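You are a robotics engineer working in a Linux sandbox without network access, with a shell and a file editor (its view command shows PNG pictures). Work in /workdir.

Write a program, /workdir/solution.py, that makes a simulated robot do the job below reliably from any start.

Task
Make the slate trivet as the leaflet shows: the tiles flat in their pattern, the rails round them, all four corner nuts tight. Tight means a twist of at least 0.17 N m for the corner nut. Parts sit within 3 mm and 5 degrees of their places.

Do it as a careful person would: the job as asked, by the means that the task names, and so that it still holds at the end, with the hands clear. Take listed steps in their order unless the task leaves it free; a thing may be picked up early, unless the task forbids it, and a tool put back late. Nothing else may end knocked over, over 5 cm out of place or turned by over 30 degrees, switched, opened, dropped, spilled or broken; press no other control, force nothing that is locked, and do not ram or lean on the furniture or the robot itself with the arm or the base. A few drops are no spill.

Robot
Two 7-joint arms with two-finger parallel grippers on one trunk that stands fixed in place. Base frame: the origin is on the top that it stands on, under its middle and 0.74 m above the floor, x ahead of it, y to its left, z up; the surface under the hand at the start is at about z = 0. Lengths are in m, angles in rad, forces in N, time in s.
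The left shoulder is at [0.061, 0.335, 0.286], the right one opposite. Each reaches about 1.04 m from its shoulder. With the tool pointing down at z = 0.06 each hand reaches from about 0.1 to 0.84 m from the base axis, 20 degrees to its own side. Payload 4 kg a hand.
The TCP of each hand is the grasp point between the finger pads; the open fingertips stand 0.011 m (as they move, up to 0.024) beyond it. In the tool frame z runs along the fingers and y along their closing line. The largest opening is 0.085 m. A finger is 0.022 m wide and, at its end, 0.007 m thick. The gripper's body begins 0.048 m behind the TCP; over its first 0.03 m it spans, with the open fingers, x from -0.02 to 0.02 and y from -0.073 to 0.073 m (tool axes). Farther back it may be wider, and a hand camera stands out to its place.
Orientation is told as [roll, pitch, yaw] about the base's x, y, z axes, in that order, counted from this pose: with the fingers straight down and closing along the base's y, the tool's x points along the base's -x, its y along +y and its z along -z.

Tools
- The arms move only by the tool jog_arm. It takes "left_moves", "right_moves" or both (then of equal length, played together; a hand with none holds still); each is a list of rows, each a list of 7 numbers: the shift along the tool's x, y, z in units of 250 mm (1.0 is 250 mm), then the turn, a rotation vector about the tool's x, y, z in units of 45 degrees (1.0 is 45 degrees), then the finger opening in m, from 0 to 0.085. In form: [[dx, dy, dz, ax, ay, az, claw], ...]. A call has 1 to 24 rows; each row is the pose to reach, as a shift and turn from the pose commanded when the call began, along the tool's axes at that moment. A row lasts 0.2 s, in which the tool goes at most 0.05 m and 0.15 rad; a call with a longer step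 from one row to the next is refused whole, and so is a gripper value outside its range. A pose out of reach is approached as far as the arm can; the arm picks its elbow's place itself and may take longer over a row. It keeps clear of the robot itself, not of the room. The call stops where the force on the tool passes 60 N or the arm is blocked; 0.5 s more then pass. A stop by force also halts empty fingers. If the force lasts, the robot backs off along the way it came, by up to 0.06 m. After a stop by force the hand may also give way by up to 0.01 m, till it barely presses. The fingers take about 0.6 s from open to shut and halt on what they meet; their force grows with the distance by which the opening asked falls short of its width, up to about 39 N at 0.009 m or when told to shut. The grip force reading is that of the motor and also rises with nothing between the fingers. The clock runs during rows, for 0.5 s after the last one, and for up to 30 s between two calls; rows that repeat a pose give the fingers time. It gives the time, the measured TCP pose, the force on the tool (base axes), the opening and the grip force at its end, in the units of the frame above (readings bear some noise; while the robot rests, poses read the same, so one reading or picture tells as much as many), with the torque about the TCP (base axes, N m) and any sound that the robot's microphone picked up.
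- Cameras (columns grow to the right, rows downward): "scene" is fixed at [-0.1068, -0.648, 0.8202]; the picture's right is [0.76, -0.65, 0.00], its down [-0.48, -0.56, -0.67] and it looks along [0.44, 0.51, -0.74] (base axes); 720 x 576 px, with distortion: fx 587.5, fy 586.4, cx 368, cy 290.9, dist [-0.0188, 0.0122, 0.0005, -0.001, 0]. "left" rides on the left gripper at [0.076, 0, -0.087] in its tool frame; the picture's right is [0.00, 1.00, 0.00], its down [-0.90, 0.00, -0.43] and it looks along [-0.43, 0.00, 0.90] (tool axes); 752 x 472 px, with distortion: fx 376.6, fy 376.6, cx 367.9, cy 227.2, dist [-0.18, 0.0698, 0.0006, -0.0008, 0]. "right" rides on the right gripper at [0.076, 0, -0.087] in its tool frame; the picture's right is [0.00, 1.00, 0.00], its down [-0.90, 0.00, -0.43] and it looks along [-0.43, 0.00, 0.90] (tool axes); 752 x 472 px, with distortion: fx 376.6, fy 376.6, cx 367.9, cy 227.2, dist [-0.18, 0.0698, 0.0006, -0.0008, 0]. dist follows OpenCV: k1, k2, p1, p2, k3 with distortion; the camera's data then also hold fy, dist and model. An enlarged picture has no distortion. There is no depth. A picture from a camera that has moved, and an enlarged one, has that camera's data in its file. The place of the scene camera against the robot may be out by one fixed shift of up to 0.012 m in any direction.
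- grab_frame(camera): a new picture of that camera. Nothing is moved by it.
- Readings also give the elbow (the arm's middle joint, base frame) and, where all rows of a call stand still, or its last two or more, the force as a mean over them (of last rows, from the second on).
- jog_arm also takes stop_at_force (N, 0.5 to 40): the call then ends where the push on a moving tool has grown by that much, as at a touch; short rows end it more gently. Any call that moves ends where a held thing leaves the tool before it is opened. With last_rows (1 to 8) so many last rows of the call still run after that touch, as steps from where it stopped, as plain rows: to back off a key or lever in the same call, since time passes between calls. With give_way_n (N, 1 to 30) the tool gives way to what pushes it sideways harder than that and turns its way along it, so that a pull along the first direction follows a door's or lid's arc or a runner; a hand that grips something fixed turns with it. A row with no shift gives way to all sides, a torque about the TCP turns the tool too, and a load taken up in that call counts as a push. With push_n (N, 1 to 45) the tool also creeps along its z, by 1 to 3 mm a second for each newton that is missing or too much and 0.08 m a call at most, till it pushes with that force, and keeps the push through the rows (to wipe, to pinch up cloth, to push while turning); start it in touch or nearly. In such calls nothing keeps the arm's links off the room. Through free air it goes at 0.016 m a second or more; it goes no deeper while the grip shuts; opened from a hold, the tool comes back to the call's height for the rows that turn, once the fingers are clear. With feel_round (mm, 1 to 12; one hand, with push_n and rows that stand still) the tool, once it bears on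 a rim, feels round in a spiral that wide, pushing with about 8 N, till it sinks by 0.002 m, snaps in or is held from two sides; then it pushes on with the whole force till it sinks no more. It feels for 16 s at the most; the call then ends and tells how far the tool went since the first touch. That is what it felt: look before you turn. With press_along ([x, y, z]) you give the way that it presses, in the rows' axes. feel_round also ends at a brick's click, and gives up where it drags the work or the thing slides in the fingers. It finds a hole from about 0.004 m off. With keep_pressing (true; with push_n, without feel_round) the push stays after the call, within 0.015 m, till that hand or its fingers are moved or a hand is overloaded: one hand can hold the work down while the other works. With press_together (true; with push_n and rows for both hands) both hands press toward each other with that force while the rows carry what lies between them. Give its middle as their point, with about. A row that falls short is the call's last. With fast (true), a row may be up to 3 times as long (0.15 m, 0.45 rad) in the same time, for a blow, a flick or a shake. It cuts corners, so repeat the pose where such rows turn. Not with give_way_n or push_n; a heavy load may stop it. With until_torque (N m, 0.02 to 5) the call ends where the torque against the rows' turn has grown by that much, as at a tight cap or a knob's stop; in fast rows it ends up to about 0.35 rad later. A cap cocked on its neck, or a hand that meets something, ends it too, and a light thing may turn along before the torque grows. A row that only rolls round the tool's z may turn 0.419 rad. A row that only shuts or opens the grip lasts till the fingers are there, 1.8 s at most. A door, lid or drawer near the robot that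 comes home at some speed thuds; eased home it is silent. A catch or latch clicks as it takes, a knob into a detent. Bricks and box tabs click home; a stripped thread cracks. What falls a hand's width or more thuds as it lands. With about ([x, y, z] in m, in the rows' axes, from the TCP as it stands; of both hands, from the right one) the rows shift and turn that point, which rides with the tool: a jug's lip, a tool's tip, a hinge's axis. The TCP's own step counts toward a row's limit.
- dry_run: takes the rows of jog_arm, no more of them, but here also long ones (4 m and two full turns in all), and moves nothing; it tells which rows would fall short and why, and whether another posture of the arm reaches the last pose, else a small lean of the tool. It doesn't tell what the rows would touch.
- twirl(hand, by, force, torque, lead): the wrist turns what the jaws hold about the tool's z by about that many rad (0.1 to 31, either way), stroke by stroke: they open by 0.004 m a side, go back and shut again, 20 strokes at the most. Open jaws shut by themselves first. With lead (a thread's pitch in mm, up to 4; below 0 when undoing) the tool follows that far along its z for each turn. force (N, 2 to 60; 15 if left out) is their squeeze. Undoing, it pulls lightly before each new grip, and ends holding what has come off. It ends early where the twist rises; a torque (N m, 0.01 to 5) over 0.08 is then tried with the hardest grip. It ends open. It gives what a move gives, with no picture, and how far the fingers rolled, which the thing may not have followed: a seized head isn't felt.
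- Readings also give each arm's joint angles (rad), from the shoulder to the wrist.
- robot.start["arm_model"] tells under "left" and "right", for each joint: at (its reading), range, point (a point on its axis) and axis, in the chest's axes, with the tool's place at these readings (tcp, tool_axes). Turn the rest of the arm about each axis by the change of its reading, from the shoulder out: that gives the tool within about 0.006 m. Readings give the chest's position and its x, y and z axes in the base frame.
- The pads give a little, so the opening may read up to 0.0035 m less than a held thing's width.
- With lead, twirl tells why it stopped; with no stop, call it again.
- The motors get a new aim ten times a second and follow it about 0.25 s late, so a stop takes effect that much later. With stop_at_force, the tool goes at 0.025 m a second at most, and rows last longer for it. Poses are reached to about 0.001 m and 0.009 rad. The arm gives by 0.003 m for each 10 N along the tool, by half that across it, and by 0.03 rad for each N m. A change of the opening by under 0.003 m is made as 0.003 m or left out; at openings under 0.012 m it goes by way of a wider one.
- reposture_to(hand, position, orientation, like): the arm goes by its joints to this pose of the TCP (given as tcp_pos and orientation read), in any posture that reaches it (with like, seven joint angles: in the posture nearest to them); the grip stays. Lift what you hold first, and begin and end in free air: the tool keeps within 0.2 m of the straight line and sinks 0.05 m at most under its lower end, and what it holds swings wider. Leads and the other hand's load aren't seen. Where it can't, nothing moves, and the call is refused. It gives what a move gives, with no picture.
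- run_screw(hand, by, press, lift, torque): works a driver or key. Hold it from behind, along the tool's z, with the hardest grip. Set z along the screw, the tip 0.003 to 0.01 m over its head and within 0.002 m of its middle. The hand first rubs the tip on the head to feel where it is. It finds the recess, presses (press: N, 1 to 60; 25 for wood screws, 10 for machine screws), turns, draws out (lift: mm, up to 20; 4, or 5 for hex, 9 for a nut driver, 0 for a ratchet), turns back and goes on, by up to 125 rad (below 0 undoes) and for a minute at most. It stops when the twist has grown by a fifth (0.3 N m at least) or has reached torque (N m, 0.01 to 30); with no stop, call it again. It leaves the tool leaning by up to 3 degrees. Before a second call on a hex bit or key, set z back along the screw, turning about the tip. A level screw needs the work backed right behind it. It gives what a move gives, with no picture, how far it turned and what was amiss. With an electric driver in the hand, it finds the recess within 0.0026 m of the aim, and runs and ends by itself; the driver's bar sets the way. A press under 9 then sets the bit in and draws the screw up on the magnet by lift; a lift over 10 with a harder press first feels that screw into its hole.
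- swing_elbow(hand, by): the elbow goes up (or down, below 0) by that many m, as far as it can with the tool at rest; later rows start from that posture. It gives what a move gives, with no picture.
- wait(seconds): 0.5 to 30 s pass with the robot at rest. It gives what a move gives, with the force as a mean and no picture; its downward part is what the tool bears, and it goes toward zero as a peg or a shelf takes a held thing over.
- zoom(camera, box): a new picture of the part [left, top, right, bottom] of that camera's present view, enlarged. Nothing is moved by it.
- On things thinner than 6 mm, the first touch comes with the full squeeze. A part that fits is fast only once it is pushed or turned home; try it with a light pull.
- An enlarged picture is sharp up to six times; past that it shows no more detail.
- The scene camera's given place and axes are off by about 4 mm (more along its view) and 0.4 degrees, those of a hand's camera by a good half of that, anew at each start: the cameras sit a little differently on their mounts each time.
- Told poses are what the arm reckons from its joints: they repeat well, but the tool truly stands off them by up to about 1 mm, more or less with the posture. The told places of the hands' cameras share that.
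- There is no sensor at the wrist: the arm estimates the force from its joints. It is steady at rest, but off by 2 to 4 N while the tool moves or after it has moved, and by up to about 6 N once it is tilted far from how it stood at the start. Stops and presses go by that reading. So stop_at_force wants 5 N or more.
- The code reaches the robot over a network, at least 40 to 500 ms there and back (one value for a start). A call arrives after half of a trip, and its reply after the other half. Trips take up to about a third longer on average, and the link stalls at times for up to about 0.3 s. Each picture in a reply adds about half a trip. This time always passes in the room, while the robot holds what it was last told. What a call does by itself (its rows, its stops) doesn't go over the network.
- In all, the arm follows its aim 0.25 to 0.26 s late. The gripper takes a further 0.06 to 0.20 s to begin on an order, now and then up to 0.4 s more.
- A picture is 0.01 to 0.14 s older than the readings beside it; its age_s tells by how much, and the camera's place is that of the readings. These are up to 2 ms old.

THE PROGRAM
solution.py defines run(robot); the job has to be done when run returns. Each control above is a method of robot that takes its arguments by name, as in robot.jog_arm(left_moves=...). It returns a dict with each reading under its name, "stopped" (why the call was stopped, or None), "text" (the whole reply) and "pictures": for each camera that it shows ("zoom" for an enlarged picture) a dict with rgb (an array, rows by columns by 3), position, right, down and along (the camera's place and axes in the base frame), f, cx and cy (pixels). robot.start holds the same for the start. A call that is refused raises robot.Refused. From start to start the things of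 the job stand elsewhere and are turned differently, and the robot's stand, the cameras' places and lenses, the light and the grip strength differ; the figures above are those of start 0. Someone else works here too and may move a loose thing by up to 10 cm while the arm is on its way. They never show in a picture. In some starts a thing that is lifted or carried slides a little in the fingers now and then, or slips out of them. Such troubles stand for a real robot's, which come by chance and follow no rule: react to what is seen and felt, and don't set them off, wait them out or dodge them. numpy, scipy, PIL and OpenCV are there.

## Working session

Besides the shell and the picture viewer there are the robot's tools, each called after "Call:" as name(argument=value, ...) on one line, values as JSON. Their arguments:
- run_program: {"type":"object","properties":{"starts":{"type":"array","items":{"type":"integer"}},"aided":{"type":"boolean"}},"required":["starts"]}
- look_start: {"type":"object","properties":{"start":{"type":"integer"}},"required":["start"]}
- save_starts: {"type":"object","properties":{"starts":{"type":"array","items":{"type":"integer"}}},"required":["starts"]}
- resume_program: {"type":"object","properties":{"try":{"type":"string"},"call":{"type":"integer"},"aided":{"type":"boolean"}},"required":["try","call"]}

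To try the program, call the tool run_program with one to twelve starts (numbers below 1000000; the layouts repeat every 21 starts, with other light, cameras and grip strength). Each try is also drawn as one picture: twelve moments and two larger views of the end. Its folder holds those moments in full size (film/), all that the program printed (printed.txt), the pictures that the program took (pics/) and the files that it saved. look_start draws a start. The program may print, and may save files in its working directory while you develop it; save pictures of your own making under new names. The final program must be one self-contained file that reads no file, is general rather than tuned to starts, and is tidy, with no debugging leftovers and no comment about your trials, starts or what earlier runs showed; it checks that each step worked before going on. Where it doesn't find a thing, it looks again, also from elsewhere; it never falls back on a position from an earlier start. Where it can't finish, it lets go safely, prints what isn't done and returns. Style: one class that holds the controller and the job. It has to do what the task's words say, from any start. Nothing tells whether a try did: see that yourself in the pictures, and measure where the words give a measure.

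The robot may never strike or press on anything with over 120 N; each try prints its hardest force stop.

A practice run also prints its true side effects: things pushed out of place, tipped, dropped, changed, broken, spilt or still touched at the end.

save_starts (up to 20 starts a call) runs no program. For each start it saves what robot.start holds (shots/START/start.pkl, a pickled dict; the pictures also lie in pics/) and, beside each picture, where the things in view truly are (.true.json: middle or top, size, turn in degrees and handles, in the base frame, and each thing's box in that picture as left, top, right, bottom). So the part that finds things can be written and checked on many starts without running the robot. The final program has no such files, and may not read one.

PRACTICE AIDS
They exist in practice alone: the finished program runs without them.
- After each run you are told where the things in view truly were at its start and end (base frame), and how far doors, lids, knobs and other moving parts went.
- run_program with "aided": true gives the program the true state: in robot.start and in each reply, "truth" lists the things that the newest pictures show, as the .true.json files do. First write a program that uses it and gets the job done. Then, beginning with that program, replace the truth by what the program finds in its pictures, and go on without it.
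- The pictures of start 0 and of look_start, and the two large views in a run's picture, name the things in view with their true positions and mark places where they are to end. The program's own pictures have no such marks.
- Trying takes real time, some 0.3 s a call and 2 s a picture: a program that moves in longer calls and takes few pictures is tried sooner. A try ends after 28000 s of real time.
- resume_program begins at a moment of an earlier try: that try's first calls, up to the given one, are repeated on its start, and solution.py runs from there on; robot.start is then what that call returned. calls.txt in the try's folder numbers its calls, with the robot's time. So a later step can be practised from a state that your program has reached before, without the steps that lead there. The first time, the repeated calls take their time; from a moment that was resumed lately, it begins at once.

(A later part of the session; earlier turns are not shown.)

```bash
cd /workdir && cat src/b_vision.py | sed -n 25,330p; cat tmp/t14.py
```

```text
    """Pixels of points given in the base frame; what is behind the camera lands far outside."""
    local = (points - view.frame[:3, 3]) @ view.frame[:3, :3]
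    depth = np.maximum(local[..., 2], 1e-3)
    x, y = np.clip(local[..., 0] / depth, -4, 4), np.clip(local[..., 1] / depth, -4, 4)
    k1, k2, p1, p2, k3 = view.dist
    rr = x * x + y * y
    held = np.minimum(rr, 2.2)
    radial = 1 + held * (k1 + held * (k2 + held * k3))
    bent = np.stack([x * radial + 2 * p1 * x * y + p2 * (rr + 2 * x * x),
                     y * radial + p1 * (rr + 2 * y * y) + 2 * p2 * x * y], -1)
    return np.where(local[..., 2:] > 1e-3, bent * view.focal + view.centre, -1e4)


def in_sight(view, pixels, border=4):
    height, width = view.blocked.shape
    x, y = pixels[..., 0], pixels[..., 1]
    inside = (x >= border) & (x < width - border) & (y >= border) & (y < height - border)
    return inside & (view.blocked[np.clip(y, 0, height - 1).astype(int), np.clip(x, 0, width - 1).astype(int)] == 0)


def sample(image, pixels):
    grid = pixels.reshape(pixels.shape[0], -1, 2).astype(np.float32)
    values = cv2.remap(image, grid, None, cv2.INTER_LINEAR, borderMode=cv2.BORDER_REPLICATE)
    return values.reshape(*pixels.shape[:-1], *image.shape[2:])


def block_out(view, corners, grow=0):
    """Mark the convex hull of these points as hidden."""
    ahead = (corners - view.frame[:3, 3]) @ view.frame[:3, 2] > 0.01
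    if ahead.sum() >= 3:
        hull = cv2.convexHull(project(view, corners[ahead]).round().astype(np.int32))
        cv2.fillConvexPoly(view.blocked, hull, 1)
        if grow:
            cv2.polylines(view.blocked, [hull], True, 1, 2 * grow)


def block_fingers(view, tool, opening):
    grow = int(round(view.focal[0] / 110))
    for solid in finger_solids(tool, opening):
        block_out(view, solid.corners, grow)
    side, tip = opening / 2, tip_length(opening)
    inner = [(0.014, side + 0.002, tip - 0.04), (0.014, side + 0.014, tip - 0.04), (0.019, 0.006, -0.075), (0.019, 0.025, -0.075)]
    outer = [(0.014, side + 0.01, tip - 0.047), (0.014, side + 0.031, tip - 0.046), (0.014, 0.025, -0.075), (0.014, 0.066, -0.075)]
    palm = [(0.0375, y, z) for y in (0, 0.015) for z in (-0.0646, -0.075)]
    for link, sign in itertools.product((inner, outer, palm), (1, -1)):
        block_out(view, carry(tool, [(face * x, sign * y, z) for x, y, z in link for face in (1, -1)]), grow)


def block_balls(view, balls):
    """Mark what these balls (x, y, z, radius) hide."""
    for *centre, radius in balls:
        away = centre - view.frame[:3, 3]
        if np.linalg.norm(away) > 1.2 * radius:
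            across = unit(np.cross(away, view.frame[:3, 1]))
            ring = circle(0, 0, radius / np.sqrt(1 - radius ** 2 / (away @ away)), 12)
            block_out(view, centre + ring @ np.array([across, unit(np.cross(away, across))]))


def visible_edges(view, model, frame, blockers):
    """The pieces of a model's edges that the camera sees, which of them form its outline, and what share of it."""
    eye, edges = carry(inverse(frame), view.frame[:3, 3]), model.edges
    sight = unit(eye - edges[:, :3])
    first, second = (sight * edges[:, 7:10]).sum(1), (sight * edges[:, 10:13]).sum(1)
    outline = ((first > 0) != (second > 0)) | ((edges[:, 13] != EDGE) & (first > 0.12))
    keep = np.abs((sight * edges[:, 3:6]).sum(1)) < 0.9
    for solid in model.solids:
        keep &= ~hides(solid, edges[:, :3], eye, -2 * BEVEL)
    facing = max(1, (keep & outline).sum())
    # Beside a neighbour a top edge is all that shows of the outline; a taller neighbour's shadow may lie over it.
    for solid in blockers:
        beside, above = (outside(solid, carry(frame, edges[:, :3] + 0.004 * edges[:, 10:13] + rise * UP)) < 0
                         for rise in (-0.002, 0.002))
        outline |= beside & (edges[:, 9] > 0.99) & (first > 0.12)
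        keep &= ~(beside & above)
    keep &= outline | ((np.minimum(first, second) > 0.12) & ((edges[:, 7:10] * edges[:, 10:13]).sum(1) < 0.8))
    for sign in (-1, 1):
        ends = carry(frame, edges[:, :3] + sign * edges[:, 3:6] * edges[:, 6:7])
        keep &= in_sight(view, project(view, ends))
        for solid in blockers:
            keep &= ~hides(solid, ends + 0.0015 * UP, view.frame[:3, 3], 0.0004)
    return edges[keep], outline[keep], min(1.0, (keep & outline).sum() / facing)


def edge_pixels(view, edges, frame):
    """Nine pixels along each piece of edge, and its normal in the picture, which points away from the model's middle."""
    spread = np.linspace(-1, 1, 9)[None, :, None]
    pixels = project(view, carry(frame, edges[:, None, :3] + spread * (edges[:, 3:6] * edges[:, 6:7])[:, None]))
    normals = unit(pixels[:, -1] - pixels[:, 0])[:, ::-1] * (-1, 1)
    inward = ((pixels[:, 4] - project(view, frame[:3, 3])) * normals).sum(1, keepdims=True) < 0
    return pixels, np.where(inward, -normals, normals)


def edge_responses(view, edges, pixels, normals, reach):
    """The contrast found across each piece of edge at each offset."""
    pad, count = 8, int(np.ceil(reach / STEP))
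    offsets = np.arange(-count - pad, count + pad + 1) * STEP
    spots = pixels[:, None] + offsets[None, :, None, None] * normals[:, None, None]
    profile = sample(view.light, spots).mean(2)
    level = ndimage.uniform_filter1d(ndimage.maximum_filter1d(profile, 2 * pad + 1, axis=1), 3, axis=1)
    slopes = ndimage.gaussian_filter1d(profile, 1.5, axis=1, order=1) / level
    steps = 4 * np.linalg.norm(slopes @ TONE_MIX * (1, 1.6, 2.2), axis=2)
    lines = 14 * (ndimage.gaussian_filter1d(profile, 2.0, axis=1, order=2) / level).mean(2)
    response = np.where(edges[:, 13:] == LINE, np.maximum(lines, 0), steps) * in_sight(view, spots[:, :, 4], 1)
    return offsets[pad:-pad], response[:, pad:-pad]


def belonging(view, model, frame, edges, normals, offsets):
    """How far an edge at each offset counts for a plain model: the colour of its top has to run right up to it.

    That tells its own edges from those of shadows and of neighbours.
    """
    inward = edges * np.r_[0.65, 0.65, 0, np.ones(11)] + np.eye(14)[2] * model.top
    own = sample(view.tones, edge_pixels(view, inward, frame)[0]).mean(1, keepdims=True)
    behind = np.r_[offsets[0] + STEP * np.arange(-16, 0), offsets] - 2
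    spots = edge_pixels(view, edges, frame)[0][:, None] + behind[None, :, None, None] * normals[:, None, None]
    unlike = (((sample(view.tones, spots).mean(2) - own) / (0.2, 0.12, 0.08)) ** 2).sum(2)
    alike = np.exp(-0.5 * ndimage.maximum_filter1d(unlike, 17, axis=1)[:, 8:-8])
    return (0.25 + 0.75 * alike) * np.where(edges[:, 9:10] > 0.99, 1.0, 0.6)


def best_match(jacobian, strengths, offsets, slack, finest):
    """The change of pose that lays most edge pieces on found edges, by a search from coarse to fine."""
    dice, index = np.random.default_rng(0), np.arange(len(jacobian))
    changes = np.vstack([np.zeros(6), dice.normal(size=(1500, 6)) * slack])
    width = max(finest, offsets[-1] / 6)
    while True:
        span = int(np.ceil(1.5 * width / STEP))
        dome = -0.4 * (np.arange(-span, span + 1) * STEP / width) ** 2
        near = ndimage.grey_dilation(strengths, structure=dome[None], mode="constant").clip(0)
        near[:, [0, -1]] = 0
        bins = np.clip((changes @ jacobian.T - offsets[0]) / STEP + 0.5, 0, len(offsets) - 1).astype(int)
        score = near[index, bins].sum(1) - 0.15 * ((changes / slack) ** 2).sum(1)
        changes = changes[np.argsort(-score)[:50]]
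        if width <= finest:
            return changes[0]
        scaled = jacobian * slack / (0.6 * width)
        spread = np.linalg.cholesky(np.linalg.inv(scaled.T @ scaled / len(scaled) + 4 * np.eye(6)))
        changes = np.vstack([changes, changes.repeat(30, 0) + dice.normal(size=(1500, 6)) @ spread.T * slack])
        width = max(finest, 0.6 * width)


def fit(view, model, frame, slack, blockers=()):
    """Fit a model to the edges of a picture.

    slack gives, for each shift and turn in the model's own axes, how far the guess may be out.
    The result holds the pose, the share of the outline that was found, and how strongly the edges support it.
    """
    slack, start = np.maximum(np.array(slack, float), 1e-7), frame
    finest = max(0.7, 0.00025 * view.focal[0] / np.linalg.norm(frame[:3, 3] - view.frame[:3, 3]))
    for stage, leeway in enumerate((slack, slack / 4, slack * 0)):
        edges, outline, whole = visible_edges(view, model, frame, blockers)
        if outline.sum() < 4:
            return Item(frame=start, share=0.0, support=0.0, whole=0.0, seen=0)
        pixels, normals = edge_pixels(view, edges, frame)
        nudges = [project(view, carry(frame @ screw(1e-5 * axis), edges[:, :3])) for axis in np.eye(6)]
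        jacobian = np.stack([((nudged - pixels[:, 4]) * normals).sum(1) / 1e-5 for nudged in nudges], 1)
        reach = min(70, 2.2 * np.linalg.norm(jacobian * leeway, axis=1).max() + 3 * finest)
        offsets, response = edge_responses(view, edges, pixels, normals, reach)
        peaks = np.where(response >= ndimage.maximum_filter1d(response, 3), response, 0)
        worth = belonging(view, model, frame, edges, normals, offsets) if model.plain else np.where(outline, 1.0, 0.4)[:, None]
        strengths = worth * peaks ** 2 / (peaks ** 2 + 0.1 ** 2)
        if stage < 2:
            frame = frame @ screw(best_match(jacobian, strengths, offsets, leeway, finest))
    drift, change, index = unscrew(inverse(start) @ frame), np.zeros(6), np.arange(len(edges))
    for _ in range(6):
        nearness = np.exp(-0.5 * ((offsets - (jacobian @ change)[:, None]) / finest) ** 2)
        best = np.clip((strengths * nearness).argmax(1), 1, len(offsets) - 2)
        before, peak, after = (response[index, best + k] for k in (-1, 0, 1))
        found = offsets[best] + STEP * np.clip(0.5 * (before - after) / np.minimum(before - 2 * peak + after, -1e-6), -1, 1)
        miss = (found - jacobian @ change) / finest
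        weight = strengths[index, best] / (1 + miss ** 2) ** 2 / finest ** 2
        normal = jacobian.T @ (weight[:, None] * jacobian) + np.diag(1 / slack ** 2)
        change = np.linalg.solve(normal, jacobian.T @ (weight * found) - drift / slack ** 2)
    # The two edges of a narrow joint between tiles blur into one, which lies a little outside.
    good = (np.abs(miss - 0.8) < 3.2 if model.plain else np.abs(miss) < 1.6) & (peaks[index, best] > 0.06)
    # A long part matches along its sides wherever it slides, so the least supported direction caps the share.
    across = unit(jacobian[:, :2])
    weakest = eigvalsh(*(across[pieces].T @ across[pieces] + 1.5 * np.eye(2) for pieces in (good & outline, outline)))[0]
    return Item(frame=frame @ screw(change), share=min(good[outline].mean(), weakest + 0.3), whole=whole, edges=edges,
                support=weight.sum() * finest ** 2 / outline.sum(), seen=int(outline.sum()), good=good, outline=outline,
                normals=normals, pixels=pixels[:, 4] + normals * found[:, None])


def misses(view, result, frame):
    """By how many millimetres the edges found in a fit miss the model, were it at this pose."""
    points = carry(frame, result.edges[result.good, :3])
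    across = ((project(view, points) - result.pixels[result.good]) * result.normals[result.good]).sum(1)
    return 1000 * across * np.linalg.norm(points - view.frame[:3, 3], axis=1) / view.focal[0]
exec(open('/workdir/tmp/rp.py').read())
for run,c0,name in (('36_54',57,'long rail'),('36_54',238,'beige tile'),('36_54',328,'black tile'),('36_54',340,'black tile'),('36_54',436,'grey tile'),('36_57',290,'black tile'),('36_57',496,'nut'),('36_69',99,'orange tile'),('36_74',256,'beige tile'),('36_51',248,'beige tile'),('36_51',262,'beige tile')):
    R=replies(run)
    cs=sorted(int(os.path.basename(p)[:-4]) for p in glob.glob(rundir(run)+'/state/*.pkl'))
    j=state(run,min(c for c in cs if c>c0));j.lost=None
    grabs=[c for c in R if c>c0 and R[c][0]=='grab_frame']
    def getview(c):
        k,a,d=R[c];h=a['camera'];j.readings.update(d);return j.view_of(withpics(d)['pictures'][h],j.arms[h=='right']),j.arms[h=='right']
    for n,c in enumerate(grabs[:4]):
        view,arm=getview(c)
        if j.tool(arm)[2,3]<0.18: print('  (no survey view)');break
        middle=view.frame[:2,3]+0.12*view.frame[:2,2];j.notice(view,middle,0.34)
        how='notice'
        if len(j.known(name))<j.wanted(name):
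            def lc(part):
                v,a=getview(grabs[n+1]);j.look=lambda arm:v;print('   close look',part.name,show(part.frame),'from',show(j.tool(a)));return j.find_near(a,part)
            j.look_closely=lc;j.find_stray(view,name,middle,0.2);how='stray'
        FITS.clear()
        if len(j.known(name))>=j.wanted(name): print(run,c0,name,'found at view',n,how,j.known(name)[-1].name,show(j.known(name)[-1].frame));break
    else: print(run,c0,name,'not found',j.phantoms)
```

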